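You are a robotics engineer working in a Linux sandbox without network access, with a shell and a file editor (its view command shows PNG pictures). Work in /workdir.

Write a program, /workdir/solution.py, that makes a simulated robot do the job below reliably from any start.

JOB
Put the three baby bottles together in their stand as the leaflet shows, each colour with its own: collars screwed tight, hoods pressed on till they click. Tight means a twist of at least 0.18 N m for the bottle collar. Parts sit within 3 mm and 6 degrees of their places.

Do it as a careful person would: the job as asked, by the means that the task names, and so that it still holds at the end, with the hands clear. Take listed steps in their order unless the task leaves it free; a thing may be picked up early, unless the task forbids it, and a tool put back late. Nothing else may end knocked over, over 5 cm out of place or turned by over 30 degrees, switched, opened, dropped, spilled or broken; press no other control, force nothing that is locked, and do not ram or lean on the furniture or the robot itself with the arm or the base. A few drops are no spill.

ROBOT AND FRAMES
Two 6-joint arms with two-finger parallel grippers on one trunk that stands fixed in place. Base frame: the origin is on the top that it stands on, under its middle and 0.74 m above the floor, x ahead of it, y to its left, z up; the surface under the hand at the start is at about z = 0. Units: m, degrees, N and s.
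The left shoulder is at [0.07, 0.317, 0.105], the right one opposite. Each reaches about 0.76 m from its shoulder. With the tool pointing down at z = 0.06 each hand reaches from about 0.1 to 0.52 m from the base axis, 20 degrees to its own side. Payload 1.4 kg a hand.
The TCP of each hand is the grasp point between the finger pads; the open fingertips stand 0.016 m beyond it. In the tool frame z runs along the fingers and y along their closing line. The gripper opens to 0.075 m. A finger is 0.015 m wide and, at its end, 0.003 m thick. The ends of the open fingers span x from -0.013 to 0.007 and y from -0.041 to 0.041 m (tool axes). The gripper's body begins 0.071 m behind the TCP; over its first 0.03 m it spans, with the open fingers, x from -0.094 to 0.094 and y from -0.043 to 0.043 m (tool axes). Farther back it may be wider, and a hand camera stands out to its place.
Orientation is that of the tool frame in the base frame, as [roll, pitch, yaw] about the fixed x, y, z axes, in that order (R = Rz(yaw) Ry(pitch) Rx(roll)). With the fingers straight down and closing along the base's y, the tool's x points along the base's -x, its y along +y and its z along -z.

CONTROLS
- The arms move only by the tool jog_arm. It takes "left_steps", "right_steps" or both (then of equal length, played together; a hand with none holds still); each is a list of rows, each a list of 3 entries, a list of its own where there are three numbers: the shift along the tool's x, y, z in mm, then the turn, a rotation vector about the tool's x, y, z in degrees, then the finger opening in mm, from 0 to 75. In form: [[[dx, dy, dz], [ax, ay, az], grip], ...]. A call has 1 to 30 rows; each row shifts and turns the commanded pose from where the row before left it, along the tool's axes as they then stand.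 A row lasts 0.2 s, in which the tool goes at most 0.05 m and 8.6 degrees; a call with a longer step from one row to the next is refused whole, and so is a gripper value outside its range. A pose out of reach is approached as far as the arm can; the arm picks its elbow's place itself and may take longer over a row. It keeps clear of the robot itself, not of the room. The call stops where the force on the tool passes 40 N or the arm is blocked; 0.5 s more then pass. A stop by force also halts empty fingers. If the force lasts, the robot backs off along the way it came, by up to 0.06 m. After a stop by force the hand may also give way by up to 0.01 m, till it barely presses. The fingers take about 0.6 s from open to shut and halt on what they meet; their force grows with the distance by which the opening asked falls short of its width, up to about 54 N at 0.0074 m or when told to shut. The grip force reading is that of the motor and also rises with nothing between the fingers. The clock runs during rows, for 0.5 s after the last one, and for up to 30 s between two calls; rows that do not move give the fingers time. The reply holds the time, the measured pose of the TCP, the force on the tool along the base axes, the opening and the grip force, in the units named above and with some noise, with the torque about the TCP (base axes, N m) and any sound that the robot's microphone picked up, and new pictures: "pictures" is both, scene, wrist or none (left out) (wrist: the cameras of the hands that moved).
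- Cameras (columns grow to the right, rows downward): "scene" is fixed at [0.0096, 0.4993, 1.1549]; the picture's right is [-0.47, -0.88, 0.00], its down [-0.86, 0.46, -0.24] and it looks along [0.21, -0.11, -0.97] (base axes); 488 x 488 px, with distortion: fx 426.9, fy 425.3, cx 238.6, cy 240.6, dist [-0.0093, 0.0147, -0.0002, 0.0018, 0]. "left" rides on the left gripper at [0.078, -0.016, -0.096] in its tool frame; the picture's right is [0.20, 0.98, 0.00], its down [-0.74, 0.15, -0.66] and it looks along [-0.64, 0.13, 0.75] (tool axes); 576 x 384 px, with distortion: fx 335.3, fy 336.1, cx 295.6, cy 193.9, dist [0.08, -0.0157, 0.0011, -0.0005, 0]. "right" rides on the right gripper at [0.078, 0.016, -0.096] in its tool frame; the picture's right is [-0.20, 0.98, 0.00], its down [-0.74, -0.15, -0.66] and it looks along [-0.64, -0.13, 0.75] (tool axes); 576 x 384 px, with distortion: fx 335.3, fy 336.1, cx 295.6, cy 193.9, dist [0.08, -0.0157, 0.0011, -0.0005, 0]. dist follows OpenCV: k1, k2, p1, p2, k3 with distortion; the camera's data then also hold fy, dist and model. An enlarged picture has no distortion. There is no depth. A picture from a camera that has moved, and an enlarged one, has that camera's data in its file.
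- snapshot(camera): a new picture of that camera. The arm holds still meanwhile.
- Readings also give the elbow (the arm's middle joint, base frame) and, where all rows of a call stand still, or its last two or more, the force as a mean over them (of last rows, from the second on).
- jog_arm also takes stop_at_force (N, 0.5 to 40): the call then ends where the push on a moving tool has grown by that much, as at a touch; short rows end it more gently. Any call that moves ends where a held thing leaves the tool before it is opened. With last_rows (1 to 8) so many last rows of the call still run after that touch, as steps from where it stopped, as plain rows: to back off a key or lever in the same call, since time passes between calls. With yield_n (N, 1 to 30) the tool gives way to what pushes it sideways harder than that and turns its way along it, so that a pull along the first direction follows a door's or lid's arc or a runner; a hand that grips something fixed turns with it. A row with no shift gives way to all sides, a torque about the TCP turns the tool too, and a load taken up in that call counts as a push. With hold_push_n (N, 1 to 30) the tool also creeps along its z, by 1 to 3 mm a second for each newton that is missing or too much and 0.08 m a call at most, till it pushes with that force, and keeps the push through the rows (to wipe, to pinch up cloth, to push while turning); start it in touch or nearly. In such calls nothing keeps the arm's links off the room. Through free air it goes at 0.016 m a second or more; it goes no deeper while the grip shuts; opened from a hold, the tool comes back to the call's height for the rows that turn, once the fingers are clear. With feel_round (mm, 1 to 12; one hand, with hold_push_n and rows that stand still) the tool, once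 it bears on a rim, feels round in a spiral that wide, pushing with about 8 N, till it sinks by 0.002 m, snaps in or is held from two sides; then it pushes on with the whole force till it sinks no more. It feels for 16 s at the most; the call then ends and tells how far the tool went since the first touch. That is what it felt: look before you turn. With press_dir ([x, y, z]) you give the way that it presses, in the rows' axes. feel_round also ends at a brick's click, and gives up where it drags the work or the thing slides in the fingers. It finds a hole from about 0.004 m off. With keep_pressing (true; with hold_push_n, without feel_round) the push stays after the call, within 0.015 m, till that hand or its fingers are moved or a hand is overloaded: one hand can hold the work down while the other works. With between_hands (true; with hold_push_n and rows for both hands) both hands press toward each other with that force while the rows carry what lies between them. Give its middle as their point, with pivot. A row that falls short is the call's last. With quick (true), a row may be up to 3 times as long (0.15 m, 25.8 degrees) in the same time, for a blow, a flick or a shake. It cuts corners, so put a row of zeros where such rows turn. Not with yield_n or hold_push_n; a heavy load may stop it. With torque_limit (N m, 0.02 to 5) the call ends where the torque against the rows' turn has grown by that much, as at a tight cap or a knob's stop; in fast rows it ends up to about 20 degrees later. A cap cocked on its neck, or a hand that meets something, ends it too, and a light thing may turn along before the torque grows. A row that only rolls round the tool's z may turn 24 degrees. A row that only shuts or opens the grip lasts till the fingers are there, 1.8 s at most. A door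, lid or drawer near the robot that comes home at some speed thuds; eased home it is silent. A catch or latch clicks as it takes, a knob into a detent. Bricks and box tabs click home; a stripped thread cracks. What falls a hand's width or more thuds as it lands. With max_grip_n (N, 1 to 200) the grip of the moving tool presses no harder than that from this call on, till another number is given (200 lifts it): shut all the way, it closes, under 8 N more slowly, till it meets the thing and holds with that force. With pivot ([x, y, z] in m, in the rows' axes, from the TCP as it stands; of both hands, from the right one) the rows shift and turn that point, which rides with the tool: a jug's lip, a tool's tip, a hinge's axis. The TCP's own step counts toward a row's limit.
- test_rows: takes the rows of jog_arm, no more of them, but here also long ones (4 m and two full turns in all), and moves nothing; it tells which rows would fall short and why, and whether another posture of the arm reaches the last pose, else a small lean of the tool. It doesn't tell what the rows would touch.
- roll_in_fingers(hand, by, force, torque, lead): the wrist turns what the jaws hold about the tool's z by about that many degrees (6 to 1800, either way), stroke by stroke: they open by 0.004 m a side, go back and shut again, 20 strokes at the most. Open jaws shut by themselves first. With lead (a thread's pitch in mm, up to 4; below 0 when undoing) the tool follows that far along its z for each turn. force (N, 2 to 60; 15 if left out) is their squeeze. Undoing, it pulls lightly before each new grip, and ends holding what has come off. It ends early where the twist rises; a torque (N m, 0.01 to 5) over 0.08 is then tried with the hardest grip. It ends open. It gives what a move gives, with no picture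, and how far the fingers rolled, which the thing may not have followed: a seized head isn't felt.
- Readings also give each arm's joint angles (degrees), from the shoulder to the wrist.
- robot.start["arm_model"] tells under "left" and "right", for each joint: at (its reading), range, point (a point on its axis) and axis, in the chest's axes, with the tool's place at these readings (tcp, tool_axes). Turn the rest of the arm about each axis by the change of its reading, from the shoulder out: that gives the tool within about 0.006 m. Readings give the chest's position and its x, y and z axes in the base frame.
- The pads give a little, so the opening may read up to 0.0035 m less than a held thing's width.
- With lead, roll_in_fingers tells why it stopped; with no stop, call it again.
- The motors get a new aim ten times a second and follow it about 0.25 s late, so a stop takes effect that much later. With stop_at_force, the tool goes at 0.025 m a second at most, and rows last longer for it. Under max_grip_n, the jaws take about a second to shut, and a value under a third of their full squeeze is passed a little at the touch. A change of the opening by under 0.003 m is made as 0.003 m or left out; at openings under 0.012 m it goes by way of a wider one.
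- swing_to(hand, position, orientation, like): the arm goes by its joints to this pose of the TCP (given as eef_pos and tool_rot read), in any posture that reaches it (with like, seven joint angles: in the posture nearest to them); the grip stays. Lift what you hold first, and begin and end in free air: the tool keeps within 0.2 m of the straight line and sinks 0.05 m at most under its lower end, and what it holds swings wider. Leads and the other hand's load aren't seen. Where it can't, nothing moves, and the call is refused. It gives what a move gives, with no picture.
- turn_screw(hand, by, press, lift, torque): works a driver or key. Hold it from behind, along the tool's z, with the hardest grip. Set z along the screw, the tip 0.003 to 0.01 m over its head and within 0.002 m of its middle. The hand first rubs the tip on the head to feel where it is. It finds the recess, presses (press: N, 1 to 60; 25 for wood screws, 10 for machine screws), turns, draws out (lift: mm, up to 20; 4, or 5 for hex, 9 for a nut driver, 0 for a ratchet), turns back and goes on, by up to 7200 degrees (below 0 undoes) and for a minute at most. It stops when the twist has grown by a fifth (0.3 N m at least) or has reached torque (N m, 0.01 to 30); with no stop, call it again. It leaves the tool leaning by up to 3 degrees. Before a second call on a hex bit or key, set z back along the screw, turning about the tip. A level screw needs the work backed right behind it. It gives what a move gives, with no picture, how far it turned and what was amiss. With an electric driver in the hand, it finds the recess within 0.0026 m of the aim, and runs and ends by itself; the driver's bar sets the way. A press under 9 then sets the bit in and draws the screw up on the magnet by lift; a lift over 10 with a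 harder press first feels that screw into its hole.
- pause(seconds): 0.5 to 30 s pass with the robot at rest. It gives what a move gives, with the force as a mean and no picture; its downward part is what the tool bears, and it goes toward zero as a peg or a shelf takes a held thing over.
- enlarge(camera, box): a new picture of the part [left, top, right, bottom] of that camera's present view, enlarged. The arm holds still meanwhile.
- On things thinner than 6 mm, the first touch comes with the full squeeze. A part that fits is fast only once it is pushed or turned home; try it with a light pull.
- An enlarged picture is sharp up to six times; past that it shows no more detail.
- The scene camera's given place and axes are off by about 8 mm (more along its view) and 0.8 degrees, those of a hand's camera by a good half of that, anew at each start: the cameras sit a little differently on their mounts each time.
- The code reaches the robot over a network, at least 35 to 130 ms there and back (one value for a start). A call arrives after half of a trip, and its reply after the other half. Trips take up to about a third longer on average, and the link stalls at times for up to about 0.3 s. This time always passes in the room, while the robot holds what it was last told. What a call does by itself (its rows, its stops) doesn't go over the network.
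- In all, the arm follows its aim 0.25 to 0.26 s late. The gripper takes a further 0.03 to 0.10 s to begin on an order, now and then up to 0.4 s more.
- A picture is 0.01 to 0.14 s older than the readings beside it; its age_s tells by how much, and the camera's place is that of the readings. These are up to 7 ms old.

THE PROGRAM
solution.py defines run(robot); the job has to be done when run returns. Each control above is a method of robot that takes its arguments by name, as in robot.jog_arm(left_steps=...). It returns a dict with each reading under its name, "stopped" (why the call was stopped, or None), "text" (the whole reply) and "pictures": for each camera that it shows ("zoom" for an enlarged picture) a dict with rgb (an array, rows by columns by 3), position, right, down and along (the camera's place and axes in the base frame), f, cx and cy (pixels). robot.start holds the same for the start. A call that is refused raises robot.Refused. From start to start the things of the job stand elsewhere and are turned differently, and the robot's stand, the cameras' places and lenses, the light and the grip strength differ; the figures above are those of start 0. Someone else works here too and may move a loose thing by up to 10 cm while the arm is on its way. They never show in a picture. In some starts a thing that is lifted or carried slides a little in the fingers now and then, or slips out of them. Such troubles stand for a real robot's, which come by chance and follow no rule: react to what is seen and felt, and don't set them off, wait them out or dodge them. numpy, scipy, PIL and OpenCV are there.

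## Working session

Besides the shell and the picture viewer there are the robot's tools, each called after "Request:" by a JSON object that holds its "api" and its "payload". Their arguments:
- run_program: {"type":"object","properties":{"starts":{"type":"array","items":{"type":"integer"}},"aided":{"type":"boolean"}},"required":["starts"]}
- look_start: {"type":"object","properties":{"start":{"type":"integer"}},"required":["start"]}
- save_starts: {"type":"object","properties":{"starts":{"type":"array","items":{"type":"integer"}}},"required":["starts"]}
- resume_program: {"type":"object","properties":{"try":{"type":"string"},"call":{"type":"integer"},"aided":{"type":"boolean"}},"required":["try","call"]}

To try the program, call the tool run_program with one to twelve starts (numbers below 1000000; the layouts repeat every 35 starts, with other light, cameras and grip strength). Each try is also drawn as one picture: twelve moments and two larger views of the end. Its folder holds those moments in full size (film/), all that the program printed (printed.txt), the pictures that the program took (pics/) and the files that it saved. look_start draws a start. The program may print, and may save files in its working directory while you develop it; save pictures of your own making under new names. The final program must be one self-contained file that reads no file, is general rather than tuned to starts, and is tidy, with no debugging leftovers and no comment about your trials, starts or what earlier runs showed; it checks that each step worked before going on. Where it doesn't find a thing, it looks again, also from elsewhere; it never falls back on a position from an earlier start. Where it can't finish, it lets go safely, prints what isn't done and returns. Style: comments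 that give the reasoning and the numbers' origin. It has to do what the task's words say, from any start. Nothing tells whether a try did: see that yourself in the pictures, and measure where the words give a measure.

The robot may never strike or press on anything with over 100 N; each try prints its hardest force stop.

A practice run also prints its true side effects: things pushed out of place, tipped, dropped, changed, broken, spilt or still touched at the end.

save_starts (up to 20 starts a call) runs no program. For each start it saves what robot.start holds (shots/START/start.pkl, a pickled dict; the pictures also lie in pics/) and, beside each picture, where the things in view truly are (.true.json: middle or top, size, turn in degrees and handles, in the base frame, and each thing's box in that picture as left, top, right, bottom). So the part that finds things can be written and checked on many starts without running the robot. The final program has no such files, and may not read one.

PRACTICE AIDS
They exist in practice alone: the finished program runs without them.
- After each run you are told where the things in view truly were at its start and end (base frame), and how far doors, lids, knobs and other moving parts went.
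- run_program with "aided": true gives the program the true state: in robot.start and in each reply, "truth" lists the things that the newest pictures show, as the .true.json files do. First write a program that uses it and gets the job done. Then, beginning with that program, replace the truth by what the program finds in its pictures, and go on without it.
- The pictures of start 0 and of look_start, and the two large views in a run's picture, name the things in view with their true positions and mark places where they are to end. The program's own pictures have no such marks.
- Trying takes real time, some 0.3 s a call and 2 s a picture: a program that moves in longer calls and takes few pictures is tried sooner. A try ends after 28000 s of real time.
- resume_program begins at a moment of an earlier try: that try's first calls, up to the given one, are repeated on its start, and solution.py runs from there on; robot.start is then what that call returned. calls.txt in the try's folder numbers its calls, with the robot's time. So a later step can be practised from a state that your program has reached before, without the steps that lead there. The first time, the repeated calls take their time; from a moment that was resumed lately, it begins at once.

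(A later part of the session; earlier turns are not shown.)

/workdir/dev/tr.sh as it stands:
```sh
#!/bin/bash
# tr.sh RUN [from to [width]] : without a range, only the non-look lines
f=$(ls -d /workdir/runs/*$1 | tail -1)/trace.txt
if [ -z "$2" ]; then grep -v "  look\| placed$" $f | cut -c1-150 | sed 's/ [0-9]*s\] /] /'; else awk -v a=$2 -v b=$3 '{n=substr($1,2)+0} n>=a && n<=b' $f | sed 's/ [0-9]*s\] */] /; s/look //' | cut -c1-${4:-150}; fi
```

```bash
cd /workdir && sed -n 340,679p src/60_job.py
```

```text
                if self.on_top(stack) and self.on_top(stack).credit > SURE:
                    raise Trouble(f"there is a {part} in that place already")
                held = part.carried(*arm.pose())
                off = held.place - seat_of(stack, part.kind) - rise * UP
                if norm(off[:2]) < within and abs(off[2]) < .003 and angle_between(held.axis, UP) < rad(2):
                    break
                arm.settle(*pose(rise), .8 * within, 3)

        self.hover(arm, *pose(0), how.clear)
        line_up(how.clear, .0025)
        for _ in range(3):
            arm.settle(*pose(how.entry + .004), .0015, 2)
            line_up(how.entry + .004, .001 if part.kind in ("collar", "hood", "teat") else .0014)
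            short = self.lower(arm, *pose(how.drop), .004, 8) + min(how.drop, 0)
            if short < .004:
                return self.let_go(arm, seat_of(stack, part.kind), UP, max(how.clear, LIFT) + .015)
            self.world.shake(stack[1:] or stack, np.array([.001, .001, 0]) * (len(stack) > 1))
            self.lift(arm, how.entry + .006 - short)
        raise Trouble(f"the {part} does not go in")

    def on_top(self, stack):
        """The part that a stack takes next, if one lies loose in or about its seat."""
        if len(stack) > len(PARTS):
            return None
        colour, kind = next_sort(stack)
        middle = seat_of(stack, kind) + MIDDLE[kind] * UP
        return next((t for t in self.best(colour, kind) if not t.holder and norm(t.middle() - middle) < .035), None)

    def sitting(self, stack):
        """The part on top, if it proves to be upright on the stack's axis at the height of its seat."""
        kind = next_sort(stack)[1]
        # A hood rests a little high till it is pressed.
        height, sunk = HANDLING[kind].seat + .002 * (kind == "hood"), .004 if kind == "hood" else .003
        if len(stack) > 1:
            self.world.shake(stack[1:], np.array([.0008, .0008, 0]))
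        for attempt in range(4):
            part = self.on_top(stack)               # a better fit may have replaced it in the last look
            if not part:
                break
            score = (self.inspect(part) if attempt or not self.busy else self.look(self.busy)).get(part)
            if part not in self.world.things:
                continue
            if score == 0 and attempt:
                self.world.shake([part], .003, rad(8))
            elif score:
                off = part.middle() - base_of(stack, kind).at(height + MIDDLE[kind])
                # The task allows 3 mm and 6 degrees; a single look has to show it well within that.
                misfit = max(norm(off[:2]) / .003, abs(off[2]) / sunk, angle_between(part.axis, UP) / rad(6))
                if misfit < (.65 if attempt == 0 else 1):
                    return part
                if attempt > 1:
                    break
        return None

    def accept(self, stack):
        """Count the part on top to the stack if it sits there; True if it does."""
        part = self.on_top(stack) and self.sitting(stack)
        if part:
            self.world.tie(part, base_of(stack, part.kind), HANDLING[part.kind].seat,
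                           [.001, .001, .003 if part.kind in ("collar", "hood") else .0004], rad(.7))
            part.seated = True
            stack.append(part)
            print(f"{part} placed")
        return bool(part)

    def suppose(self, stack):
        """A part that was lost sight of may be in or over its seat, where it is hard to make out from
        scratch. So one is imagined there, and kept if a picture bears that out."""
        colour, kind = next_sort(stack)
        part = Thing(kind, colour, seat_of(stack, kind), UP)
        part.credit = .5
        self.world.add(part, .002, rad(3))
        with suppress(Trouble):
            for _ in range(3):
                if part in self.world.things and not part.best:
                    self.inspect(part)
        if part in self.world.things and not part.best:
            self.world.remove(part)

    def add_part(self, stack):
        """Take the stack's next part one stage on: to its seat, or to where it can be gripped better."""
        colour, kind = next_sort(stack)
        attempts = self.attempts[stack[0].colour, len(stack)]
        carried_over = self.busy and self.busy.load
        if not carried_over:
            if attempts and kind != "bottle" and (colour, kind) in self.world.missing() and not self.on_top(stack):
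                self.suppose(stack)
            if self.accept(stack):
                return
            part = self.on_top(stack) or self.find(colour, kind, attempts)
            if any(part is self.on_top(other) for other in self.stacks.values() if other is not stack):
                return                              # vents and teats are alike, but that one has its bottle
            choice = self.choose_grip(part, stack)
            if not choice:                          # perched in its seat, or wedged against something
                return self.push_down(part, stack, [7]) if part is self.on_top(stack) else self.nudge(part)
            self.pick(part, *choice)
        arm, part = self.busy, self.busy.load
        score, R = self.seating(arm, part, stack)
        # After trouble with a part in the hand, a new grip is tried every other time.
        if score < FEASIBLE or carried_over and attempts % 2 == 0:
            return self.set_down(arm, stack)
        arm.heard = ""
        self.put(arm, stack, R)
        if kind == "hood" and "snap" in arm.heard:
            self.fast.add(str(part))
        if not self.accept(stack):
            self.world.dropped.add((colour, kind))
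            raise Trouble(f"the {part} does not sit in its place")

    # -------------------------------------------------------------------------- screwing and pressing

    def screw(self, stack):
        """Turn the collar on in strokes. The bottle spins freely in its ring and is held only by the
        friction under its foot, about 0.02 N m for each newton of push: so the push is the clutch."""
        bottle, collar = stack[1], stack[-1]
        arm, grip, (start, way_in, end) = self.choose_stroke(stack)

        def poses(a, b):
            R = about(2, np.linspace(a, b, int(abs(b - a) / rad(7)) + 2)[1:]) @ swing(grip.axis, UP)
            return collar.place - R @ grip.place, R

        def pose(a):
            return [x[-1] for x in poses(a, a)]

        def swing_round(a, b):
            arm.expect(arm.play(arm.motors_for(inverse(arm.foot(), *poses(a, b))), rest=1))

        arm.grip = OPEN
        self.hover(arm, *pose(way_in), LIFT, .01)
        self.look(arm)
        arm.expect(arm.slide(*pose(way_in), .012))
        azimuth, turned, since_down, stops = way_in, 0, 0, 0
        while True:
            swing_round(azimuth, start)
            azimuth = start
            self.world.shake([collar], np.array([0, 0, .001]))
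            self.world.shake(stack[1:], np.array([.0005, .0005, 0]))
            self.look(arm)
            # The collar comes down by 7 mm in all. One that jams high up is cocked on its thread.
            high = collar.place[2] - bottle.place[2] - TIGHT
            down = high < .0025
            since_down *= down
            if down and stops >= 2 or since_down > rad(900) or turned > rad(2200) or stops >= 5:
                break
            arm.settle(*pose(start), .0012, 2)
            arm.set_grip(0, 32)
            if not self.holds(arm, grip):
                raise Trouble(f"the grip on the {collar} failed")
            p, R = poses(start, end)
            p[:, 2] = arm.pose()[0][2] - np.linspace(0, PITCH * (start - end) / (2 * np.pi), len(p))
            q = np.array([arm.posture(), *inverse(arm.foot(), p, R)])
            pushing = arm.motors_for(q) + arm.yielding(q, PADS, 18 if since_down < rad(450) else 25)
            arm.play([(arm.aim + pushing[0]) / 2, pushing[0]], rest=1)
            through = arm.play(pushing[1:], rest=1, torque_limit=.25)
            stroke = max(-turn_of(arm.pose()[1] @ pose(start)[1].T)[2], 0)
            azimuth, turned, since_down = start - stroke, turned + stroke, since_down + stroke
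            stops = stops + 1 if "torque" in arm.halt else 0
            if through:
                arm.play([arm.motors_for(q[-1])], rest=0)
            arm.set_grip(OPEN)
        swing_round(azimuth, way_in)
        self.lift(arm, LIFT + .015)
        if not (down and stops >= 2):
            raise Trouble(f"the {collar} does not get tight")
        self.fast.add(str(collar))
        print(f"{collar} tight")

    def push_down(self, part, stack, forces):
        """Press on a part's top with shut fingertips, so that no hard grip has to carry the push.
        The forces are tried in turn till it clicks."""
        top, choices = BULK[part.kind][-1][2] / 1000, []
        for arm in self.arms:
            room = self.room(arm, [*stack, part])
            for lean in range(15, 50, 5):
                grip = grip_on(part, lean, top, TIPS)
                score, R = ease(arm, room, grip, (part.at(top) - top * UP)[None], UP[None], .015, 0)
                choices.append((score.max() - lean / 200 + .2 * (arm is self.busy), arm, R[0, score.argmax()]))
        _, arm, R = max(choices, key=lambda choice: choice[0])
        self.hover(arm, part.at(top) - R @ TIPS, R, .015, .01)
        self.look(arm)
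        arm.set_grip(0, 10)
        p = part.at(top) - R @ TIPS
        arm.settle(p + .004 * UP, R, .001, 3)
        arm.heard = ""
        arm.slide(p - .001 * UP, R, .004)
        for force in forces:
            q = inverse(arm.foot(), np.r_[p[:2], arm.pose()[0][2]], R)
            through = arm.play([arm.motors_for(q) + arm.yielding(q, TIPS, force)], rest=3)
            if "snap" in arm.heard or not through:
                break
        arm.play([arm.motors_for(q)], rest=0)
        if "snap" in arm.heard:
            self.fast.add(str(part))
        self.lift(arm, .025)
        arm.set_grip(OPEN)
        if part in self.world.things:
            self.world.shake([part], np.array([.0005, .0005, .002]), 0 if part.seated else rad(6))

    def press(self, stack):
        hood = stack[-1]
        self.push_down(hood, stack, (7, 13, 19, 25, 30, 34))        # push fits take 5 to about 25 N
        if str(hood) not in self.fast:
            raise Trouble(f"the {hood} did not click")
        print(f"{hood} clicked")

    # -------------------------------------------------------------------------- the whole

    def recover(self, trouble):
        """After any trouble: note a lost part, open an empty hand and get it out of the thick."""
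        print(f"trouble: {trouble}")
        for arm in self.arms:
            arm.shunned += [] if arm.goal is None else [arm.goal]
            arm.goal = None
        arm = self.busy
        if not arm:
            return
        # The same grip would be stopped again. Seats can't be moved, so the way to them is not barred.
        if arm.halt and not arm.load:
            arm.barred.append(arm.posture())
        arm.play([arm.motors])
        if arm.load and not self.holds(arm, arm.gripped):
            part = arm.load
            self.world.dropped.add((part.colour, part.kind))
            seat = seat_of(self.stacks[self.serving], part.kind)
            if norm((part.carried(*arm.pose()).place - seat)[:2]) < .015:
                self.release(arm, seat, UP)         # it may have fallen into its place
            else:
                self.world.lose(part)
                arm.load = None
        if not arm.load and arm.grip <= PINCH:
            arm.set_grip(min(arm.opening + SPARE, OPEN))
        if self.room(arm).gap_at(arm.foot(), arm.posture()[None], arm.balls()) < .02:
            self.back_out(arm)

    def back_out(self, arm):
        """Rise out of the thick. If the robot's guard or a joint's end bars the straight way up, rise
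        in small steps that lean at random, and come no nearer to anything."""
        goal = arm.pose()[0][2] + LIFT - .01
        with suppress(Trouble):
            self.lift(arm, LIFT)
        for _ in range(12):
            (p, R), room = arm.pose(), self.room(arm)
            if p[2] > goal:
                return
            places = p + CHANCE.normal([0, 0, .012], [.005, .005, .003], (100, 3))
            q = inverse(arm.foot(), places, turn(CHANCE.normal(0, rad(4), (100, 3))) @ R)
            q = np.array([arm.posture(), *q[arm.leeway(q) > .015]])
            gaps = room.gap_at(arm.foot(), q, arm.balls())
            steps = q[1:][gaps[1:] > min(gaps[0], .01) - .001]
            if not len(steps):
                return
            with suppress(Trouble):
                arm.follow(steps[:1])

    def review(self, stack):
        """The stack's top was missed in several pictures. The whole stand may have been moved, so it is
        sought anew. If that part still does not show, it has to be fitted again."""
        stacks, top = list(self.stacks.values()), stack[-1]
        self.world.follow(stacks, [self.near(ring).snapshot().developed() for ring, *_ in stacks])
        scores = [self.inspect(other[-1]).get(top) for other in stacks]
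        if not any(scores) and top.kind not in ("ring", "collar") and str(top) not in self.fast:
            stack.pop().seated = False

    def stage(self, stack):
        """From 1 for the bare ring to 6; a half less while the collar or the hood is loose."""
        return len(stack) - .5 * (stack[-1].kind in ("collar", "hood") and str(stack[-1]) not in self.fast)

    def open_steps(self):
        """The stage, the attempts so far and the colour of each stack that can still be worked on."""
        stages = {colour: self.stage(stack) for colour, stack in self.stacks.items()}
        return [(stage, self.attempts[colour, stage], colour) for colour, stage in stages.items()
                if stage < 6 and self.attempts[colour, stage] < ATTEMPTS]

    def assemble(self):
        """Do each of the leaflet's steps for all three bottles before the next. Only a part that
        has used up its attempts is passed over."""
        self.attempts.clear()
        for arm in self.arms:
            arm.barred.clear()
        while True:
            holding = self.busy and self.busy.load
            try:
                for stack in self.stacks.values():
                    if stack[-1].credit < 0 and not holding:
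                        self.review(stack)
            except Trouble as trouble:
                self.recover(trouble)
            steps = self.open_steps()
            if holding:                             # the part in the hand comes first
                steps = [step for step in steps if step[2] == self.serving]
                if not steps:
                    self.empty_hand()
                    continue
            if not steps:
                return
            stage, _, self.serving = min(steps)
            try:
                {4.5: self.screw, 5.5: self.press}.get(stage, self.add_part)(self.stacks[self.serving])
            except Trouble as trouble:
                self.recover(trouble)
            self.attempts[self.serving, stage] += 1
            for arm in self.arms:
                arm.goal = None

    def empty_hand(self):
        """Put down a part that can't be fitted; as a last resort, on whatever is below it."""
        arm = self.busy
        for _ in range(3):
            try:
                if arm.load:
                    self.set_down(arm, self.stacks[self.serving])
            except Trouble as trouble:
                self.recover(trouble)
        if arm.load:
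            p, R = arm.pose()
            with suppress(Trouble):
                self.lower(arm, p - arm.load.carried(p, R).lowest()[2] * UP, R, .01, 6)
            down = arm.load.carried(*arm.pose())
            with suppress(Trouble):
                self.let_go(arm, down.place, down.axis, LIFT)

    def report(self):
        for colour in COLOURS:
            stage = self.stage(self.stacks[colour]) if self.stacks else 1
            step = {4.5: "tightening the collar", 5.5: "pressing the hood on"}.get(stage)
            print(f"{colour} bottle done" if stage == 6 else
                  f"not done: the {colour} bottle, from {step or 'fitting the ' + PARTS[int(stage) - 1]} on")


def run(robot):
    job = Job(robot)
    try:
        job.survey()
        for _ in range(2):                          # what was in the way in one round may be gone in the next
            job.assemble()
    except Trouble as trouble:
        job.recover(trouble)
    with suppress(Trouble):
        job.park()
    job.report()
```

```bash
cd /workdir && cat runs/060_start2069/printed.txt | head -70; sh dev/tr.sh 060_start2069 0 420 170 | grep -v "^ *$" | head -150
```

```text
255 no yellow bottle found
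364 no yellow bottle found
END [6.0, 6.0, 6.0] MB 259 troubles 16 calls 1614 robot 3021 wall 3201 cpu 317
[16] l 6   +green collar[0.21 0.02 0.02] +green hood[ 0.36 -0.15  0.03] +green ring[0.31 0.23 0.02] +pink ring[0.23 0.2  0.02] +pink collar[0.5  0.08 0.02]
[16] l 8  pr79/9 pc86/10 gr84/10 +yellow collar[ 0.37 -0.05  0.02]
[16] l 10  pc90/6 gh86/7 yc75/10 gc89/10 +pink hood[ 0.46 -0.18  0.02]
[16] l 12  pc85/7 gr92/7 +yellow ring[0.4  0.26 0.02]
[16] l 14  gc91/6 yc90/10 gh90/10 ph84/10 +yellow hood[ 0.24 -0.16  0.03]
[16] l   pc86/8 gr80/10 pr83/7 yr73/10
[30] r 20  gc85/10 gh91/10 gr93/4 yc95/10 ph69/10 yr83/5 yh88/9
[30] r 22  gh91/10 pc86/10 yc94/10 ph82/10 yh87/3
[30] r 24  gc85/10 gr72/6 pc89/5 yc83/10 pr78/4 yr93/7
[30] r 26  gh84/10 ph92/3 yh90/10
[30] r 28  gc74/10 gr80/10 pr77/10 pc90/10 yr81/7 +green ring[0.32 0.23 0.01] -green ring
[30] r   gc89/5 gh90/4 pc91/10 yc90/7 ph84/10
[32] r  survey gc92/4 pr75/10 pc81/10 yr86/10 gr86/10 +blue vent[0.54 0.46 0.  ]
[34] r  survey gc91/10 gh91/7 yc84/10 ph88/10 yh89/10
[36] r  survey pr79/10 yr77/10 gr90/7 bv73/10
[38] r  survey gc82/10 yc95/4
[40] r  survey gh91/10 pc89/5 yc94/10 ph74/8 yh87/6
[42] r  survey pr83/10 pc92/10 yr73/10 gr83/9
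[45] l  survey bv75/10 +beige teat[0.42 0.63 0.01] +beige teat[0.43 0.68 0.02] +blue vent[0.22 0.62 0.03] +blue vent[0.31 0.59 0.02] +blue vent[0.52 0.45 0.01] -blue vent
[47] l  survey bv99/8 bt89/10 bt97/10
[49] l  survey bv82/10 +beige teat[0.11 0.5  0.01]
[51] l  survey pr81/6 yr83/5 gr79/10 bv95/6 bv90/10
[53] l  survey gc83/10 pr93/5 pc89/10 yc94/9 yh93/10
[55] l  survey pc89/10
[57] l  survey bt61/3 bt84/10
[59] l  survey pc81/7 yr88/10 bv64/7
[61] l  survey gh91/7 yc87/10 ph82/10 yh91/10
[63] l  survey bv95/10 bv92/8 bt95/6 bt94/10 +pink bottle[0.65 0.56 0.01]
[65] l  survey gc95/8 gh88/10 yc93/8 ph86/10 yh87/8
[68] l  survey bv93/10 bv87/9 bt92/4 bt84/5 bt76/8 +green bottle[0.35 0.81 0.02]
[70] l  survey gb86/10
[72] l  survey bv95/10 pb57/10 +pink bottle[0.64 0.56 0.02] -pink bottle
[74] l  survey pc86/7 yr84/3 bv57/4 pb86/10
[76] l  survey gc83/10 gh88/10 yh88/10
[78] l  survey gc95/3 pr85/5 yr75/10 gr82/10 bv91/9
[80] l  survey gc80/9 gh88/7 pr87/3 ph63/3 yh93/10
[82] l  survey bv84/10 bv66/10 bt90/9 bt83/10
[84] l  survey pr81/9 yr92/6 gr90/5 bv87/10 bt86/10
[86] l  survey gh83/7 yc85/10 ph87/10
[88] l  survey bv98/8 bv90/6 bt89/10 bt92/10 gb83/10
[90] l  survey pc70/10 yc100/3 gr76/5
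[92] l  survey gh84/5 yc91/10 ph82/10
[94] l  survey gh87/10 yc79/4 yh87/10
[96] l  survey bv99/3 bt96/10 bt85/10 gb75/10
[98] l  survey bv93/10 bt91/10 bt81/10 bt86/3
[100] l  survey pr85/8 pc83/10 yr87/7 gr87/10
[102] l  survey bv85/10 bv85/3 bt85/10 gb75/10
[104] l  survey pc88/9
[106] l  survey gc85/10 gh94/6 yc93/4 yh100/5
[108] l  survey pc93/10 ph79/6 yr90/4
[110] l  survey bt94/10 gb80/9
[112] l  survey bv90/6 pb80/10
[114] l  survey gh89/8 yc84/7 ph80/10
[116] l  survey gc91/10 yc93/10 yh94/7
[118] l  survey bv94/10 bv84/6 bt89/10 bt79/9 bt78/7
[120] l  survey bv84/10 bv68/10 bt94/9 bt80/10
[122] l  survey gc90/10 gh97/4 pr86/4 yc90/5 yh95/10
[124] l  survey bv95/3 bt95/9 bt93/10 pb71/10
[126] l  survey gh88/8 yh94/10
[128] l  survey pc86/6 yc89/4 ph76/6
[130] l  survey yr89/10 gr93/8 bv92/10
[132] l  survey gh88/4 yc88/10 ph82/9
[134] l  survey bv86/9 bv89/10 bt88/9 gb76/10
[136] l  survey bv92/10 bt94/10 bt87/10 pb80/7
[138] l  survey gc80/8 gh91/8 pr87/3 ph60/3 yh93/10
[140] l  survey pr76/10 yr70/10 gr80/10
[142] l  survey ph82/10 yh91/8
[144] l  survey pc92/9 yc90/7
[146] l  survey bv88/10 bt82/10 gb84/10
[148] l  survey bv73/10 bv88/10 bv66/10 bt74/3 pb83/10
[150] l  survey gh85/10 yc80/5 yh87/10
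[152] l  survey bt96/7 bt88/8 gb86/10
[154] l  survey bv82/10 bv83/7 bv85/6 bt91/6 bt78/10 gb82/10
[154] survey 38s cpu leaflet [0.57 0.05 0.49] pegs [0.27 0.57 0.38 0.57 0.48 0.57] missing {('yellow', 'bottle')} 17
[156] l  inspect<find bv93/4 bt94/6 gb87/10
[156] grip green bottle [0.35 0.8  0.03] axis [-0.12  0.99  0.01] left lean 120 h 68 q [ 59.  52.  55.  43. -11. -37.] 1.6s
[158] l  check<pick gb92/10 e(2.6,-0.8,-1.1) t89/90
[161] l  check<pick gb84/7 e(2.7,-0.9,-1.1) t90/90
[165] l  watch<pick gb*87/7 e(3.1,-1.7,0.2) t90/90
[165] set_down green bottle
[167] l  watch<set_down gb*86/7 e(1.3,-1.6,-1.3) t91/91 bv58/8 bt73/10
[169] let_go off [0. 0. 0.] F [-1.   0.2  5.8] 
[172] l  set_down bv69/4 bv90/10 bv61/8 bt87/5 bt74/10 gb4/9! e(35.4,-1.7,-0.8) t89/90 +green bottle[0.32 0.36 0.03]
[174] l  inspect<find pb83/10
[174] grip pink bottle [0.63 0.56 0.02] axis [ 0.99  0.13 -0.02] left lean 130 h 16 q [32. 51. 59. 35. 22. 14.] 0.8s
[176] l  check<pick pb89/10 e(-0.6,-2.5,-5.9) t91/90
[180] l  check<pick 
[186] l  watch<pick 
[186] set_down pink bottle
[188] l  watch<set_down 
[191] let_go off [0. 0. 0.] F [0.1 0.1 1. ] 
[194] l  set_down pb88/9 e(-2.7,3.2,-0.6) t90/90
[196] l  find bv96/7 bv91/10 bt88/10 bt87/10 gb2/5! gb90/5
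[198] l  find gc94/6 gh95/10 pr87/7 pc86/10 yc92/10 yr87/6 gr88/9
[200] l  find gh92/7 yc87/10 ph82/10 yh92/10 pb81/10 e(-2.9,2.8,-0.5) t90/90
[202] l  find gc91/10 gh94/10 pc88/4 yc93/7 yh92/10 pb62/10 e(-2.9,2.8,-0.7) t90/90
[204] l  find bv90/10 bv95/10 bv92/6 bt92/10 bt91/6 bt82/5 gb73/3
[206] l  find pc75/7 yr72/8 gb90/7 gb2/8! -green bottle
[208] l  find bv82/10 bv83/3 bt86/10
[210] l  find gc82/5 pr81/5 pc81/10 gr96/6 bv97/8 gb89/10
[212] l  find gc94/8 gh89/10 yc92/8 ph85/10 yh88/8 pb74/10 e(-2.7,2.4,-0.9) t90/90
[214] l  find bv94/10 bv89/8 bt95/6 bt94/10
[216] l  find gc83/10 pr94/6 pc83/10 yc93/9 yh93/10 pb79/10 e(-2.7,2.3,-0.9) t90/90
[218] l  find gc83/10 gh87/9 yh88/10 pb90/4 e(-2.7,2.2,-0.9) t90/90
[220] l  find pr73/10 yr69/10 gr71/10 bv94/3 bv84/6 gb83/10
[222] l  find bv92/10 bt72/10
[224] l  find gh90/7 yc87/8 ph78/10
[226] l  find bt96/10 bt90/10
[228] l  find bv88/10
[230] l  find gh95/4 pc72/10 yc83/10 ph100/4
[232] l  find yh84/5
[234] l  find gc80/9 gh90/7 ph63/3 yh94/10
[236] l  find pr84/9 pc90/3 yr89/8 gr84/10 bv68/5 gb75/10
[238] l  find bv70/10 bv87/10 bv61/10 bt97/3 gb84/10
[240] l  find yr48/3? bv84/10
[242] l  find gh86/10 yc79/4 yh85/10 pb93/8 e(-2.7,2.2,-0.9) t90/90
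[244] l  find bv86/10 bv66/10 bt93/10 bt82/10 bt84/4
[246] l  find bv88/8 bt82/10 bt86/10
[248] l  find gh79/6 yc84/10 ph85/10 pb82/10 e(-2.7,2.2,-0.9) t90/90
[251] l  find bv91/10 bt76/10
[253] l  find bv90/6 bt90/6 bt94/6
[255] l  find pc94/10 ph70/3 yr89/4
[255] trouble: no yellow bottle found
[258] l  inspect<find pr79/7 yr75/10 gr83/10 gb91/10
[258] grip green bottle [0.32 0.36 0.03] axis [-0.  1.  0.] left lean 55 h 68 q [ 37.  26. 109.  67.  27. -48.] 0.3s
[260] l  check<pick gb97/10 e(0.8,0.1,-0.8) t90/90
[263] l  check<pick gb96/10 e(0.8,0.1,-0.7) t90/90
[267] l  watch<pick gb*98/9 e(1.4,-0.9,0.2) t90/90
[267] put green bottle lean 55 open 0.0508 q [ 11.  -5. 128.  58.  55.  93.]
[269] l  watch<line_up gb*99/9 e(1.3,0.1,-1.4) t2/0 gc81/4 gh86/3 pc90/10 yh90/10
[272] l  watch<line_up gb*99/9 e(1.3,-0.1,-1.1) t0/2 gc81/7 gh87/4 pc92/10 yh89/10
[274] l  watch<line_up gb*99/9 e(0.9,0.5,-1.2) t0/1 gc91/8 gh90/3 pc93/10 yh85/10
[275] let_go off [ 1.03 -0.75 -0.9 ] F [1.6 2.8 3.8] 
[278] l  sitting<accept gh94/7 pc90/10 yh90/10 gb78/4 e(-0.3,0.1,1.0) t2/0
[278] sits True [ 1.78 -0.61  0.77] tilt 2.2
[278] green bottle placed
[281] r  inspect<find gh88/4 pc91/10 ph83/10 pb94/10
[281] grip pink bottle [ 0.36 -0.27  0.02] axis [ 0.02 -1.   -0.  ] right lean 55 h 68 q [-18.  27. 108.  58. -33.  67.] 0.3s
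[283] r  check<pick ph89/3 yh93/5 pb98/10 e(-3.0,2.0,-1.2) t90/90
[286] r  check<pick pb96/10 e(-2.9,2.0,-1.4) t90/90
[291] r  watch<pick pb*93/8 e(-1.8,2.3,-1.7) t90/90 ph90/3 yh92/5
[291] put pink bottle lean 55 open 0.0515 q [ 69.  23. 103.  -2.  -1.  -1.]
[293] r  watch<line_up pb*98/9 e(0.6,0.6,1.2) t2/1 yr69/5 bv85/10 bv72/4 bt71/7 gb95/8
[295] r  watch<line_up pb*98/9 e(0.3,0.4,0.9) t0/1 yr72/5 bv81/10 bv77/5 bt78/8 gb98/8
[297] r  watch<line_up pb*98/9 e(0.8,1.0,1.4) t1/2 yr76/5 bv82/10 bv85/5 bt77/10 gb99/8
[299] r  watch<line_up pb*97/9 e(0.2,1.2,1.3) t0/1 yr76/5 bv85/10 bv81/5 bt76/10 gb97/8
[300] let_go off [-0.33  0.65 -0.04] F [-0.7 -1.6  4.3] 
[303] r  sitting<accept yr71/3 bv82/10 bv75/7 bt79/3 gb96/9 pb81/5 e(-0.2,0.8,3.1) t2/0
[303] sits True [ 0.22 -0.24  1.89] tilt 2.2
[303] pink bottle placed
```

```bash
cd /workdir && cat src/20_sight.py
```

```text
# ------------------------------------------------------------------------------ pictures
# Colours are told by their tint, log(R/G) and log(B/G), taken against that of the wooden top, so
# that neither the light nor a camera's cast matters. Of the tint's two parts, `cold` runs from
# pink to green and `deep` from blue over grey and wood to yellow.

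GRIPPER_ROW = 335                                   # from this row on the hand sees its own body


def tint(rgb):
    light = np.log(rgb + 4)
    return light[..., [0, 2]] - light[..., 1:2]


def blur(image, width):
    return cv2.GaussianBlur(image.astype(np.float32), (0, 0), width)


def sample(image, at):
    at = at.astype(np.float32)
    return cv2.remap(image, at[..., 0], at[..., 1], cv2.INTER_LINEAR, borderMode=cv2.BORDER_REPLICATE)


def wood_tint(views):
    """The commonest of the brownish tints."""
    pixels = np.concatenate([blur(view.rgb, 1.5)[::3, ::3].reshape(-1, 3) for view in views])
    counts, reds, blues = np.histogram2d(*tint(pixels[pixels[:, 1] > 50]).T, 120, [[0, .6], [-.8, -.2]])
    i, j = np.unravel_index(blur(counts, 4).argmax(), counts.shape)
    return np.float32([reds[i] + .0025, blues[j] + .0025])


def undistorted(picture):
    """The picture as a plain pinhole camera would take it, and which of its pixels are real."""
    lens = np.array([[picture["f"], 0, picture["cx"]], [0, picture["fy"], picture["cy"]], [0, 0, 1]])
    plain = lens.copy()
    plain[1, 1] = picture["f"]
    maps = cv2.initUndistortRectifyMap(lens, np.array(picture["dist"], float), None, plain,
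                                       picture["rgb"].shape[1::-1], cv2.CV_32FC1)
    real = cv2.remap(np.ones(maps[0].shape, np.uint8), *maps, cv2.INTER_NEAREST)
    real[GRIPPER_ROW:] = 0
    return (cv2.remap(picture["rgb"], *maps, cv2.INTER_CUBIC, borderMode=cv2.BORDER_REPLICATE),
            cv2.erode(real, np.ones((7, 7)), borderValue=0))


class View:
    """A hand camera's picture, with the arm's readings at that moment."""

    def __init__(self, arm, picture):
        self.arm, self.motors, self.slack, self.opening = arm, arm.motors, arm.slack.copy(), arm.opening
        self.f, self.centre = picture["f"], np.array([picture["cx"], picture["cy"]])
        self.rgb, self.real = undistorted(picture)

    def developed(self):
        """A copy that also tells how much each pixel looks like each of the parts' colours."""
        view = copy(self)
        view.develop()
        return view

    def develop(self):
        self.image = blur(self.rgb, .7)
        red, blue = np.moveaxis(tint(self.image) - self.arm.wood, -1, 0)
        self.cold, self.deep = cold, deep = -.87 * red - .48 * blue, .48 * red - .87 * blue
        self.fingers = self.finger_mask()
        lit = ramp(self.image.max(2), 18, 35)
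        # A teat is only 0.02 to 0.05 colder than the wood and the boards, so their level is taken locally.
        smooth, level = blur(cold, 1.8), np.zeros((96, 144), np.float32)
        small, usable = smooth[::4, ::4], ((self.image[..., 1] > 50) & ~self.fingers)[::4, ::4]
        for band in (.03, .02, .012, .012):
            plain = usable & (small - level < band) & (level - small < .02 + band / 3)
            level = blur(small * plain, 8) / (blur(plain, 8) + 1e-3)
        above = smooth - cv2.resize(level, cold.shape[::-1])
        self.likeness = {name: (lit * like).astype(np.float32) for name, like in {
            "green": ramp(cold - .6 * np.maximum(deep, 0), .1, .45) * ramp(deep, -.6, -.45),
            "pink": ramp(-cold, .08, .32),
            "yellow": ramp(deep, .2, .6) * ramp(cold, .03, .15),
            "blue": ramp(-deep, .38, .58) * ramp(cold, 0, .05) * ramp(-cold, -.45, -.3),
            "beige": ramp(above, .005, .024) * ramp(-above, -.14, -.09) * ramp(deep, -.24, -.14)
            * ramp(-deep, -.4, -.28)}.items()}

    def finger_mask(self):
        place, axes = self.arm.camera()
        mask = np.zeros_like(self.real)
        for flip in ([1, 1, 1], [1, -1, 1]):
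            for piece in FINGER_PIECES:
                corners = self.pixel(((piece.points + [0, self.opening / 2, 0]) * flip - place) @ axes)
                cv2.fillConvexPoly(mask, cv2.convexHull(corners.round().astype(np.int32)), 1)
        return cv2.dilate(mask, np.ones((7, 7))) >= self.real

    def pose(self, faults=None):
        """The camera's true place and axes, for one set of faults or a stack of them."""
        arm = self.arm
        faults = arm.faults if faults is None else faults
        p, R = forward(arm.foot(faults), self.motors + joint_error(self.motors, self.slack, faults))
        place, axes = arm.camera(faults)
        return p + apply(R, place), R @ axes

    def pixel(self, points):
        return points[..., :2] / np.maximum(points[..., 2:], .01) * self.f + self.centre

    def ray(self, pixels):
        return np.concatenate([(pixels - self.centre) / self.f, np.ones(pixels.shape[:-1] + (1,))], -1)

    def covers(self, pixels):
        return sample(self.real, pixels[None])[0] > 0

    def hidden(self, points):
        place, axes = self.arm.camera()
        return behind_fingers(place, points @ axes.T + place, self.opening)


# ------------------------------------------------------------------------------ fitting a part to a picture
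# Here things are given in the camera's frame. A part's edges are of three sorts: its RIM against
# the background, a CREASE between two of its faces, and a printed LINE.

RIM, CREASE, LINE = range(3)
GOOD = .5                                           # share of edges that must match; true fits get 0.7 to 1
Edges = namedtuple("Edges", "points pixels normals lengths sorts share")
Sighting = namedtuple("Sighting", "thing covariance score share")


def cast(thing, rays, outlines=OUTLINE):
    """Depth at which each ray meets the part's skin from outside (inf if not), and which piece of it."""
    inward = np.linalg.inv(thing.axes())
    (ox, oy, oz), (dx, dy, dz) = -inward @ thing.place, inward @ rays.T
    outline = np.array(outlines[thing.kind])[..., None] / 1000
    (r0, h0), (r1, h1) = outline[:-1].swapaxes(0, 1), outline[1:].swapaxes(0, 1)
    h1 = np.where(h0 == h1, h0 + 1e-5, h1)          # a flat face is a very blunt cone
    slope = (r1 - r0) / (h1 - h0)
    apex = r0 + slope * (oz - h0)
    a, b = dx * dx + dy * dy - (slope * dz) ** 2, ox * dx + oy * dy - apex * slope * dz
    with np.errstate(all="ignore"):
        t = (-b - np.sign(h1 - h0) * np.sqrt(b * b - a * (ox * ox + oy * oy - apex * apex))) / a
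        h = oz + t * dz
        t = np.where(((h - h0) * (h - h1) <= 0) & (t > 0), t, np.inf)
    return t.min(0), t.argmin(0)


def edges_of(view, thing, others):
    """Points on the edges that the part shows, past the fingers and the other things."""
    axes = thing.axes()
    eye, outline = np.linalg.solve(axes, -thing.place), np.array(OUTLINE[thing.kind]) / 1000
    printed = np.array(PRINTED.get(thing.kind, [])).reshape(-1, 2) / 1000
    points, strokes = [], []                        # each point stands for a short stroke of its edge
    for r, h in [*np.unique(outline[outline[:, 0] > 0], axis=0), *printed]:
        count = int(r / .0005) + 6
        x, y = np.cos(np.arange(count) * 2 * np.pi / count), np.sin(np.arange(count) * 2 * np.pi / count)
        if thing.kind == "bottle":                  # its far side is too pale through the plastic
            x, y = np.array([x, y])[:, x * eye[0] + y * eye[1] > r]
        points.append(np.c_[r * x, r * y, h + 0 * x])
        strokes.append(np.c_[-y, x, 0 * x] * 2 * np.pi * r / count)
    sorts = np.repeat([RIM] * (len(points) - len(printed)) + [LINE] * len(printed), [len(p) for p in points])
    for (r0, h0), (r1, h1) in zip(outline, outline[1:]):
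        grazing = (r0 + (r1 - r0) / (h1 - h0 + 1e-9) * (eye[2] - h0)) / (np.hypot(*eye[:2]) + 1e-9)
        count = int(np.hypot(r1 - r0, h1 - h0) / .0025) + 1
        for side in (1, -1) if abs(grazing) < 1 else ():
            out = about(2, np.arctan2(eye[1], eye[0]) + side * np.arccos(grazing))[:, 0]
            stroke = ((r1 - r0) * out + (h1 - h0) * UP) / count
            points.append(r0 * out + h0 * UP + (np.arange(count)[:, None] + .5) * stroke)
            strokes.append(np.tile(stroke, (count, 1)))
    points, strokes = thing.place + np.concatenate(points) @ axes.T, np.concatenate(strokes) @ axes.T
    sorts = np.r_[sorts, np.full(len(points) - len(sorts), RIM)]
    if not len(points):
        return Edges(*[np.zeros(0)] * 5, 0)
    pixels = view.pixel(points)
    along = view.pixel(points + strokes / 2) - view.pixel(points - strokes / 2)
    lengths, normals, depth = norm(along, axis=1), unit(along[:, ::-1] * [1, -1]), points[:, 2]

    # A ray just on either side of each point tells what sort of edge it lies on, if any.
    aside = normals * np.maximum(.3, .00012 * view.f / depth)[:, None]
    reach, piece = (x.reshape(2, -1) for x in cast(thing, view.ray(np.r_[pixels - aside, pixels + aside])))
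    hit, faces = np.isfinite(reach), unit(np.diff(outline, axis=0))
    normals[hit[1] & ~hit[0]] *= -1
    front = reach.min(0) > depth - .004
    rim = (hit[0] != hit[1]) & front & (sorts == RIM)
    crease = hit.all(0) & front & (reach.min(0) < depth + .004) & (sorts == RIM)
    crease &= ((faces[piece[0]] * faces[piece[1]]).sum(1) < .8) | (reach.max(0) > depth + .01)
    sorts[crease] = CREASE
    whole = lengths[rim].sum() + 1e-9
    if thing.kind == "bottle":                      # end on, hardly anything of it shows
        whole /= max(ramp(np.hypot(*unit(eye - MIDDLE["bottle"] * UP)[:2]), .2, .5), .01)
    keep = (rim | crease | (sorts == LINE) & ~hit.any(0)) & view.covers(pixels) & (depth > .02)
    keep[keep] = ~view.hidden(points[keep])
    for other in others:
        if keep.any() and angle_between(unit(other.middle()), unit(thing.middle())) < (
                .075 / norm(other.middle()) + .065 / norm(thing.middle())):
            at = np.nonzero(keep)[0]
            beyond = cast(other, view.ray(pixels[at] + 3 * normals[at]))[0]
            keep[at] = cast(other, view.ray(pixels[at] - 2 * normals[at]), COVER)[0] > depth[at] - .002
            if other.colour == thing.colour:
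                sorts[at[np.isfinite(beyond) & (sorts[at] == RIM)]] = CREASE
    share = lengths[rim & keep].sum() / whole
    return Edges(points[keep], pixels[keep], normals[keep], lengths[keep], sorts[keep], share)


def edge_evidence(view, edges, colour, span, faint):
    """Along each edge point's normal: where the picture has edges, and how well they suit."""
    steps = np.arange(-span - 3, span + 3.1, .5)
    across, sorts = edges.normals[:, None, ::-1] * [1, -1], edges.sorts[:, None]
    at = edges.pixels[:, None] + steps[:, None] * edges.normals[:, None]

    def profile(image):
        return (sample(image, at - 1.5 * across) + sample(image, at) + sample(image, at + 1.5 * across)) / 3

    rgb, like = profile(view.image), profile(view.likeness[colour])
    change = norm(rgb[:, 7:-5] - rgb[:, 5:-7], axis=2)
    contrast = change / (rgb[:, 6:-6].mean(2) + 25)
    inside, outside = like[:, 1:-11], like[:, 11:-1]
    # A teat's edge against wood has a third of the contrast of the coloured parts' edges.
    sharp = np.minimum(contrast / (.06 if colour == "beige" else .18), 1) * .8 + .2 * np.minimum(2 * contrast, 1)
    suits = np.where(sorts == RIM, np.maximum(inside - outside, np.maximum(.1 * inside, .45 * faint)) * sharp,
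                     .6 * np.maximum(np.minimum(inside, outside), .6 * faint) * np.minimum(contrast / .2, 1))
    if (sorts == LINE).any():
        ink = profile({"yellow": .6 * view.deep + .4 * view.cold, "green": view.cold, "pink": -view.cold}[colour])
        ridge = ink[:, 6:-6] - np.maximum(ink[:, 1:-11], ink[:, 11:-1])
        suits = np.where(sorts == LINE, .8 * ramp(ridge, .01, .08), suits)
        change = np.where(sorts == LINE, ink[:, 6:-6], change)
    before, here, after = change[:, :-2], change[:, 1:-1], change[:, 2:]
    between = .25 * np.clip((before - after) / np.minimum(before - 2 * here + after, -1e-9), -1, 1)
    return steps[7:-7] + between, suits[:, 1:-1] * ((here >= after) & (here > before))


def edge_rates(view, edges, thing):
    """How far each edge point moves along its normal per change of the thing's state."""
    points, normals = edges.points, edges.normals
    pull = np.c_[normals, -(normals * points[:, :2]).sum(1) / points[:, 2]] * view.f / points[:, 2:]
    return np.c_[pull, np.cross(np.cross(points - thing.place, pull), thing.axis)]


def best_shift(view, edges, colour, reach, faint):
    """The shift in the picture that puts the most of the part's colour just inside its rim."""
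    rim = np.nonzero(edges.sorts == RIM)[0][::2]
    step = max(1.5, reach / 12)
    grid = np.stack(np.meshgrid(*2 * [np.arange(-12, 13) * step]), -1).reshape(-1, 1, 2)
    grid = grid[norm(grid[:, 0], axis=1) <= reach]

    def sides(image, wide):
        return [sample(image, edges.pixels[rim] + grid + way * wide * edges.normals[rim]) for way in (-1, 1)]

    gain = sum(np.subtract(*sides(view.likeness[colour], wide)) for wide in (1 + step / 2, 2 + 1.5 * step))
    if faint:
        inside, outside = sides(view.image, .5 + step / 2)
        gain += 2 * ramp(norm(inside - outside, axis=2) / (inside.mean(2) + 25), .03, .15)
    return grid[np.argmax(gain @ edges.lengths[rim] * (1 - .3 * (norm(grid[:, 0], axis=1) / reach) ** 2)), 0]


def fit(view, guess, covariance, others=(), faint=False):
    """Draw a guess with this covariance onto the picture's edges. None if too little of it shows.
    For a part whose tint is `faint`, any edge counts for something."""
    thing = guess.carried(np.zeros(3), np.eye(3))
    scale = view.f / max(thing.middle()[2], .03)
    belief = np.linalg.inv(4 * covariance + guess.spread(.003, rad(4)))
    for stage, span in enumerate((0, 7, 5, 3.5, 2.5)):
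        edges = edges_of(view, thing, others)
        if (edges.sorts == RIM).sum() < 8:
            return None
        rates = edge_rates(view, edges, thing)
        if stage == 0:
            doubt = np.sqrt(np.einsum("ij,jk,ik->i", rates, covariance, rates)[edges.sorts == RIM].mean())
            thing.place += np.r_[best_shift(view, edges, thing.colour, np.clip(3 * doubt, 4, 50), faint) / scale, 0]
            continue
        span *= max(1, scale / 1800)
        offsets, suits = edge_evidence(view, edges, thing.colour, round(span), faint)
        change = np.zeros(6)
        # Each point is drawn to the edges near it, and "near" narrows from round to round.
        for near in span * np.array([.6, .4, .3, .22]):
            off = offsets - (rates @ change)[:, None]
            pulls = suits * np.exp(-.5 * (off / near) ** 2)
            total = pulls.sum(1) + .15
            weights = np.minimum(edges.lengths, 4) / 12 / total / near ** 2      # one independent value in 12 px
            information = rates.T @ (rates * (weights * pulls.sum(1))[:, None]) + belief
            change = np.linalg.solve(information, rates.T @ (weights * (pulls * offsets).sum(1))
                                     + belief @ (guess.state() - thing.state()))
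        thing.nudge(change)
    matched = (np.minimum(2 * suits, 1) * (abs(off) < 1 + .0003 * scale)).max(1)
    counts = edges.lengths * np.array([1, .15, .3])[edges.sorts]
    # The outlines and the lens are good to about 0.2 mm across the view and 0.6 % along it;
    # the width of squeezed rubber tells little of its distance.
    floor = thing.spread(.0002 + .25 / scale, rad(.8))
    floor[:3, :3] += np.outer(thing.middle(), thing.middle()) * (.006 + .03 * thing.dent.any()) ** 2
    floor[3:, 3:] += np.outer(thing.axis, thing.axis)
    return Sighting(thing, np.linalg.inv(information) + floor, matched @ counts / counts.sum(), edges.share)


def silhouette(view, thing, step=2):
    """A grid of pixels round the part, and which of them it covers."""
    middle = thing.middle()
    reach = {"vent": .068, "teat": .033}.get(thing.kind, .042) * view.f * norm(middle) / middle[2] ** 2
    ticks = np.arange(-reach, reach, max(step, reach / 22))
    grid = view.pixel(middle) + np.stack(np.meshgrid(ticks, ticks), -1)
    return grid, np.isfinite(cast(thing, view.ray(grid.reshape(-1, 2)))[0]).reshape(grid.shape[:2])


def tilted(tilt, count):
    """Axes at this tilt (degrees), spread evenly all round."""
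    return list(about(2, 2 * np.pi * np.arange(count) / count) @ about(1, rad(tilt)) @ UP)


def resting_axes(kind, dropped):
    """The ways in which a part may lie about: upright, with one side up on a board's edge, on its
    side, or on its head."""
    axes = [UP] + tilted(18, 6 * (kind in ("teat", "collar", "hood")))
    if kind in ("bottle", "vent") or dropped and kind != "ring":
        axes += tilted(LYING.get(kind, 90), 16)
    return axes + [-UP] * (dropped and kind in ("vent", "collar", "hood"))


def any_axes(kind):
    """Axes some 25 degrees apart, for a part that has caught on something in its fall."""
    tilts = np.arange(0, 91 if kind == "bottle" else 181, 22.5)     # a bottle's band is the same both ways
    return [axis for tilt in tilts for axis in tilted(tilt, max(round(16 * np.sin(rad(tilt))), 1))]


def apparent_size(view, thing):
    grid, covered = silhouette(view, thing)
    return covered.sum() * (grid[0, 1, 0] - grid[0, 0, 0]) ** 2


def overlap(view, thing, patch, centre=None):
    """Common share of a patch and a part's silhouette; given the patch's centre, the part is
    first moved onto it."""
    grid, covered = silhouette(view, thing)
    size, area = covered.sum() * (grid[0, 1, 0] - grid[0, 0, 0]) ** 2, patch.sum()
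    if not .22 * size < area < 2.5 * size:
        return 0
    if centre is not None:
        shift = centre - grid[covered].mean(0)
        grid, thing.place = grid + shift, thing.place + np.r_[shift * thing.middle()[2] / view.f, 0]
    common = sample(patch, grid)[covered].mean() * size
    return common / (size + area - common)


def evenness(view, thing):
    """Over a teat the tint varies by under 0.02; over print and patterned cloth, by 0.03 and more."""
    grid, covered = silhouette(view, thing)
    covered &= sample(np.uint8(view.fingers), grid) == 0
    return ramp(-sample(view.cold, grid)[covered].std(), -.05, -.02) if covered.any() else 0


def identify(view, patch, centre, colour, known, dropped):
    """The sighting that best accounts for a coloured patch, if any does."""
    (p, R), merit, best = view.pose(), 0, None
    ray = R @ view.ray(centre)
    spot = p - ray * p[2] / min(ray[2], -1e-3)
    faint = colour == "beige"                       # on wood, only a teat's lit side has a tint of its own
    # Parts lie on the table. If none fits well there, a dropped one may have caught on something.
    cases = [(kind, False) for kind in KINDS[colour] if norm(spot - p) < .6 and -.1 < spot[0] < .8]
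    cases += [(kind, True) for kind, _ in cases if (colour, kind) in dropped]
    for kind, caught in cases:
        if caught and merit > .8:
            break
        guesses = []
        for axis in any_axes(kind) if caught else resting_axes(kind, (colour, kind) in dropped):
            thing = Thing(kind, colour, np.zeros(3), axis)
            thing.place[2] = BOARD / 2 - thing.lowest()[2]
            way = ray * (thing.middle()[2] - p[2]) / ray[2]
            thing.place += p + way - thing.middle()
            if caught:                              # as near as the patch's size says, up to a stack's height
                nearer = 1 - np.sqrt(apparent_size(view, thing.within(p, R)) / patch.sum())
                thing.place -= way * np.clip(nearer, 0, min(.14 / abs(way[2]), .7))
            thing = thing.within(p, R)
            guesses.append((overlap(view, thing, patch, centre) + .1 * (axis[2] > .99 and not caught), thing))
        for common, thing in sorted(guesses, key=lambda guess: -guess[0])[:4 + 2 * caught]:
            spread = thing.spread(np.array([.003, .003, .012]), rad(8))
            sighting = common > (.25 if faint else .35) and fit(view, thing, spread, known, faint)
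            if sighting and sighting.share > .6:
                common = overlap(view, sighting.thing, patch)
                common = common ** .3 * evenness(view, sighting.thing) if faint else common ** .5
                if sighting.score * common - .1 * caught > merit:
                    merit, best = sighting.score * common - .1 * caught, sighting
    return best if merit > GOOD else None


def discover(view, known, wanted, dropped):
    """Sightings of parts in the coloured patches that the known things do not account for."""
    found = []
    for colour in sorted({colour for colour, _ in wanted}):
        # A teat's patch is ragged, and streaks in the wood are as pale as it, though narrow.
        smooth, narrow, levels = (2.5, 7, (.55, .28)) if colour == "beige" else (1, 2, (.5,))
        like = blur(view.likeness[colour], smooth) * ~view.fingers
        for level in levels:
            for thing in known + [sighting.thing for sighting in found]:
                if thing.colour == colour:
                    grid, covered = silhouette(view, thing)
                    for x, y in grid[covered]:
                        cv2.circle(like, (round(x), round(y)), int(grid[0, 1, 0] - grid[0, 0, 0]) + 3, 0, -1)
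            patches = cv2.morphologyEx(np.uint8(like > level), cv2.MORPH_OPEN, np.ones((narrow, narrow)))
            _, labels, boxes, centres = cv2.connectedComponentsWithStats(patches)
            sightings = [identify(view, np.float32(labels == i), centres[i], colour, known, dropped)
                         for i in np.nonzero(boxes[:, cv2.CC_STAT_AREA] > 150)[0] if i]
            found += [sighting for sighting in sightings if sighting and (colour, sighting.thing.kind) in wanted]
    return found


def mount_misfit(views):
    """The fingers are the one dark thing that stays put in all of an arm's pictures. Returns a
    function of the faults: how far (px) their modelled outline lies from that dark patch's."""
    view = views[0]
    grey = np.percentile([v.rgb.mean(2) for v in views], 70, axis=0).astype(np.float32)
    low, high = cv2.erode(grey, np.ones((7, 7))), cv2.dilate(grey, np.ones((7, 7)))
    dark = np.uint8(np.where(high > 1.7 * low, 2 * grey < low + high, grey < .55 * np.median(grey[:100])))
    dark = cv2.morphologyEx(dark, cv2.MORPH_CLOSE, np.ones((5, 5)))
    outside = blur(cv2.distanceTransform(1 - dark, cv2.DIST_L2, 0) - cv2.distanceTransform(dark, cv2.DIST_L2, 0), 1)
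    z = np.r_[16, 16, np.arange(14, -40, -4)]
    x0, x1, y0, y1 = (np.interp(-z, -FINGER[:, 0], FINGER[:, i]) for i in (1, 2, 3, 4))
    ridges = np.r_[np.c_[x0, y0, z], np.c_[x1, y1, z]] / 1000 + [0, view.opening / 2, 0]
    ridges = np.r_[ridges, ridges * [1, -1, 1]]

    def misfit(faults):
        place, axes = view.arm.camera(faults)
        pixels = view.pixel((ridges - place) @ axes)
        distances = map_coordinates(outside, pixels.T[::-1], order=1, mode="nearest")
        return distances * ramp(GRIPPER_ROW - pixels[:, 1], 0, 20)

    return misfit
```

```bash
cd /workdir && sh dev/tr.sh 060_start2069 300 460 200 | grep -n "yb\|yellow bottle" | head -20; cat dev/lk.py | head -40; python3 dev/lk.py 060_start2069 68 70 88 96 102 110 -n 3
```

```text
35:[364] trouble: no yellow bottle found
57:[409] l  find bv88/6 bt89/6 bt92/6 +yellow bottle[0.26 0.8  0.03]
58:[411] l  inspect<find yb78/10
59:[411] grip yellow bottle [0.26 0.8  0.03] axis [0.13 0.99 0.01] left lean 115 h 68 q [ 68.  49.  58.  48.  -6. -13.] 1.4s
60:[413] l  check<pick yb71/10 e(1.5,-0.0,0.3) t90/90
61:[416] l  check<pick yb60/9 e(1.8,-0.8,1.0) t90/90
62:[422] l  watch<pick yb*82/10 e(2.9,0.8,2.1) t89/90
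63:[422] set_down yellow bottle
64:[424] l  watch<set_down yb*90/10 e(-0.4,0.1,-2.1) t90/91 gc84/10 gh92/5 pc88/6
66:[429] l  set_down gc85/10 gh79/9 pc85/10 yc94/10 yh92/9 yb95/10 e(-0.7,1.2,-1.3) t90/90
67:[431] l  inspect<find gc69/4 gh93/10 pc84/10 yc92/6 ph81/10 yh82/4 yb94/10 e(-0.7,1.4,-1.1) t90/90
68:[431] grip yellow bottle [0.42 0.15 0.02] axis [-0.39 -0.92 -0.  ] left lean 55 h 68 q [-42.  41.  85.  67. -33.  67.] 0.3s
69:[433] l  check<pick yr49/4? gr85/5 gb78/5 yb96/10 e(-1.0,0.8,-1.9) t90/90
70:[436] l  check<pick pc92/4 yb96/10 e(-1.0,0.7,-2.1) t90/90
71:[441] l  watch<pick yb*96/8 e(0.7,0.8,-1.8) t90/90 yr49/4? gr82/5 gb78/5
72:[441] put yellow bottle lean 55 open 0.0509 q [ 13.  14. 108.  62.  55.  95.]
73:[443] l  watch<line_up yb*98/8 e(0.6,0.1,-2.3) t1/2 gh89/8 yc92/10 gb85/3
74:[445] l  watch<line_up yb*98/8 e(0.1,-0.1,-2.2) t0/1 gh87/7 yc90/10 gb83/6
75:[447] l  watch<line_up yb*98/8 e(0.9,-0.4,-2.4) t0/1 gh86/6 yc93/10 gb88/8
77:[451] l  sitting<accept gh78/8 yc93/10 ph74/3 yb88/5 e(-1.2,0.1,-0.8) t2/0
"show looks of a run: lk.py RUN n1 n2 ... [-r refit] [-z zoom] [-c x0,y0,x1,y1]"
import sys,glob; sys.path.insert(0,'/workdir/dev')
from sv import *
def looks(run):
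    out={}; f=open(run+'/looks.pkl','rb')
    while True:
        try: d=pickle.load(f); out[d['n']]=d
        except EOFError: return out
def find(run): return run if '/' in run else sorted(glob.glob(f'/workdir/runs/*{run}'))[-1]
class FA:
    foot=Arm.foot; camera=Arm.camera
def view_of(L,d):
    a=FA(); a.__dict__.update({k:d[k] for k in 'side faults mount wood motors slack opening'.split()})
    return View(a,getpic(L[d['n']][3],d['side'])).developed()
def items(v,d,refit):
    out=[]
    for r in d['rec']:
        o=[Thing(*x) for x in r['others']]
        s=fit(v,Thing(*r['guess']),r['cov'],o,r['guess'][0]=='teat') if refit else r['fit'] and Sighting(Thing(*r['fit']),None,r['score'],r['share'])
        if s and s.share>.2: out.append((s,(0,0,255) if s.score<.5 else (255,0,0),o))
    return out
if __name__=='__main__':
    a=sys.argv[1:]; opt=lambda k,d: (a.pop(a.index(k)+1),a.remove(k))[0] if k in a else d
    z=int(opt('-z',1)); c=opt('-c',None); cols=int(opt('-n',2)); refit='-r' in a and not a.remove('-r'); raw='-p' in a and not a.remove('-p')
    run=find(a[0]); L=load(run); K=looks(run); ims=[]
    for n in map(int,a[1:]):
        n=max(k for k in K if k<=n); d=K[n]; v=view_of(L,d)
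        for it in [items(v,d,refit)]+[[]]*raw:
            im=draw(v,it,z)
            if c: x0,y0,x1,y1=[z*int(x) for x in c.split(',')]; im=im[y0:y1,x0:x1].copy()
            else: im=im[:345*z]
            cv2.putText(im,str(n),(4,16),0,.6,(255,255,255),2); ims.append(im)
    cols=min(cols,len(ims)); ims+=[0*ims[0]]*(-len(ims)%cols)
    cv2.imwrite('/workdir/v/a.png',np.vstack([np.hstack(ims[i:i+cols]) for i in range(0,len(ims),cols)]))
```

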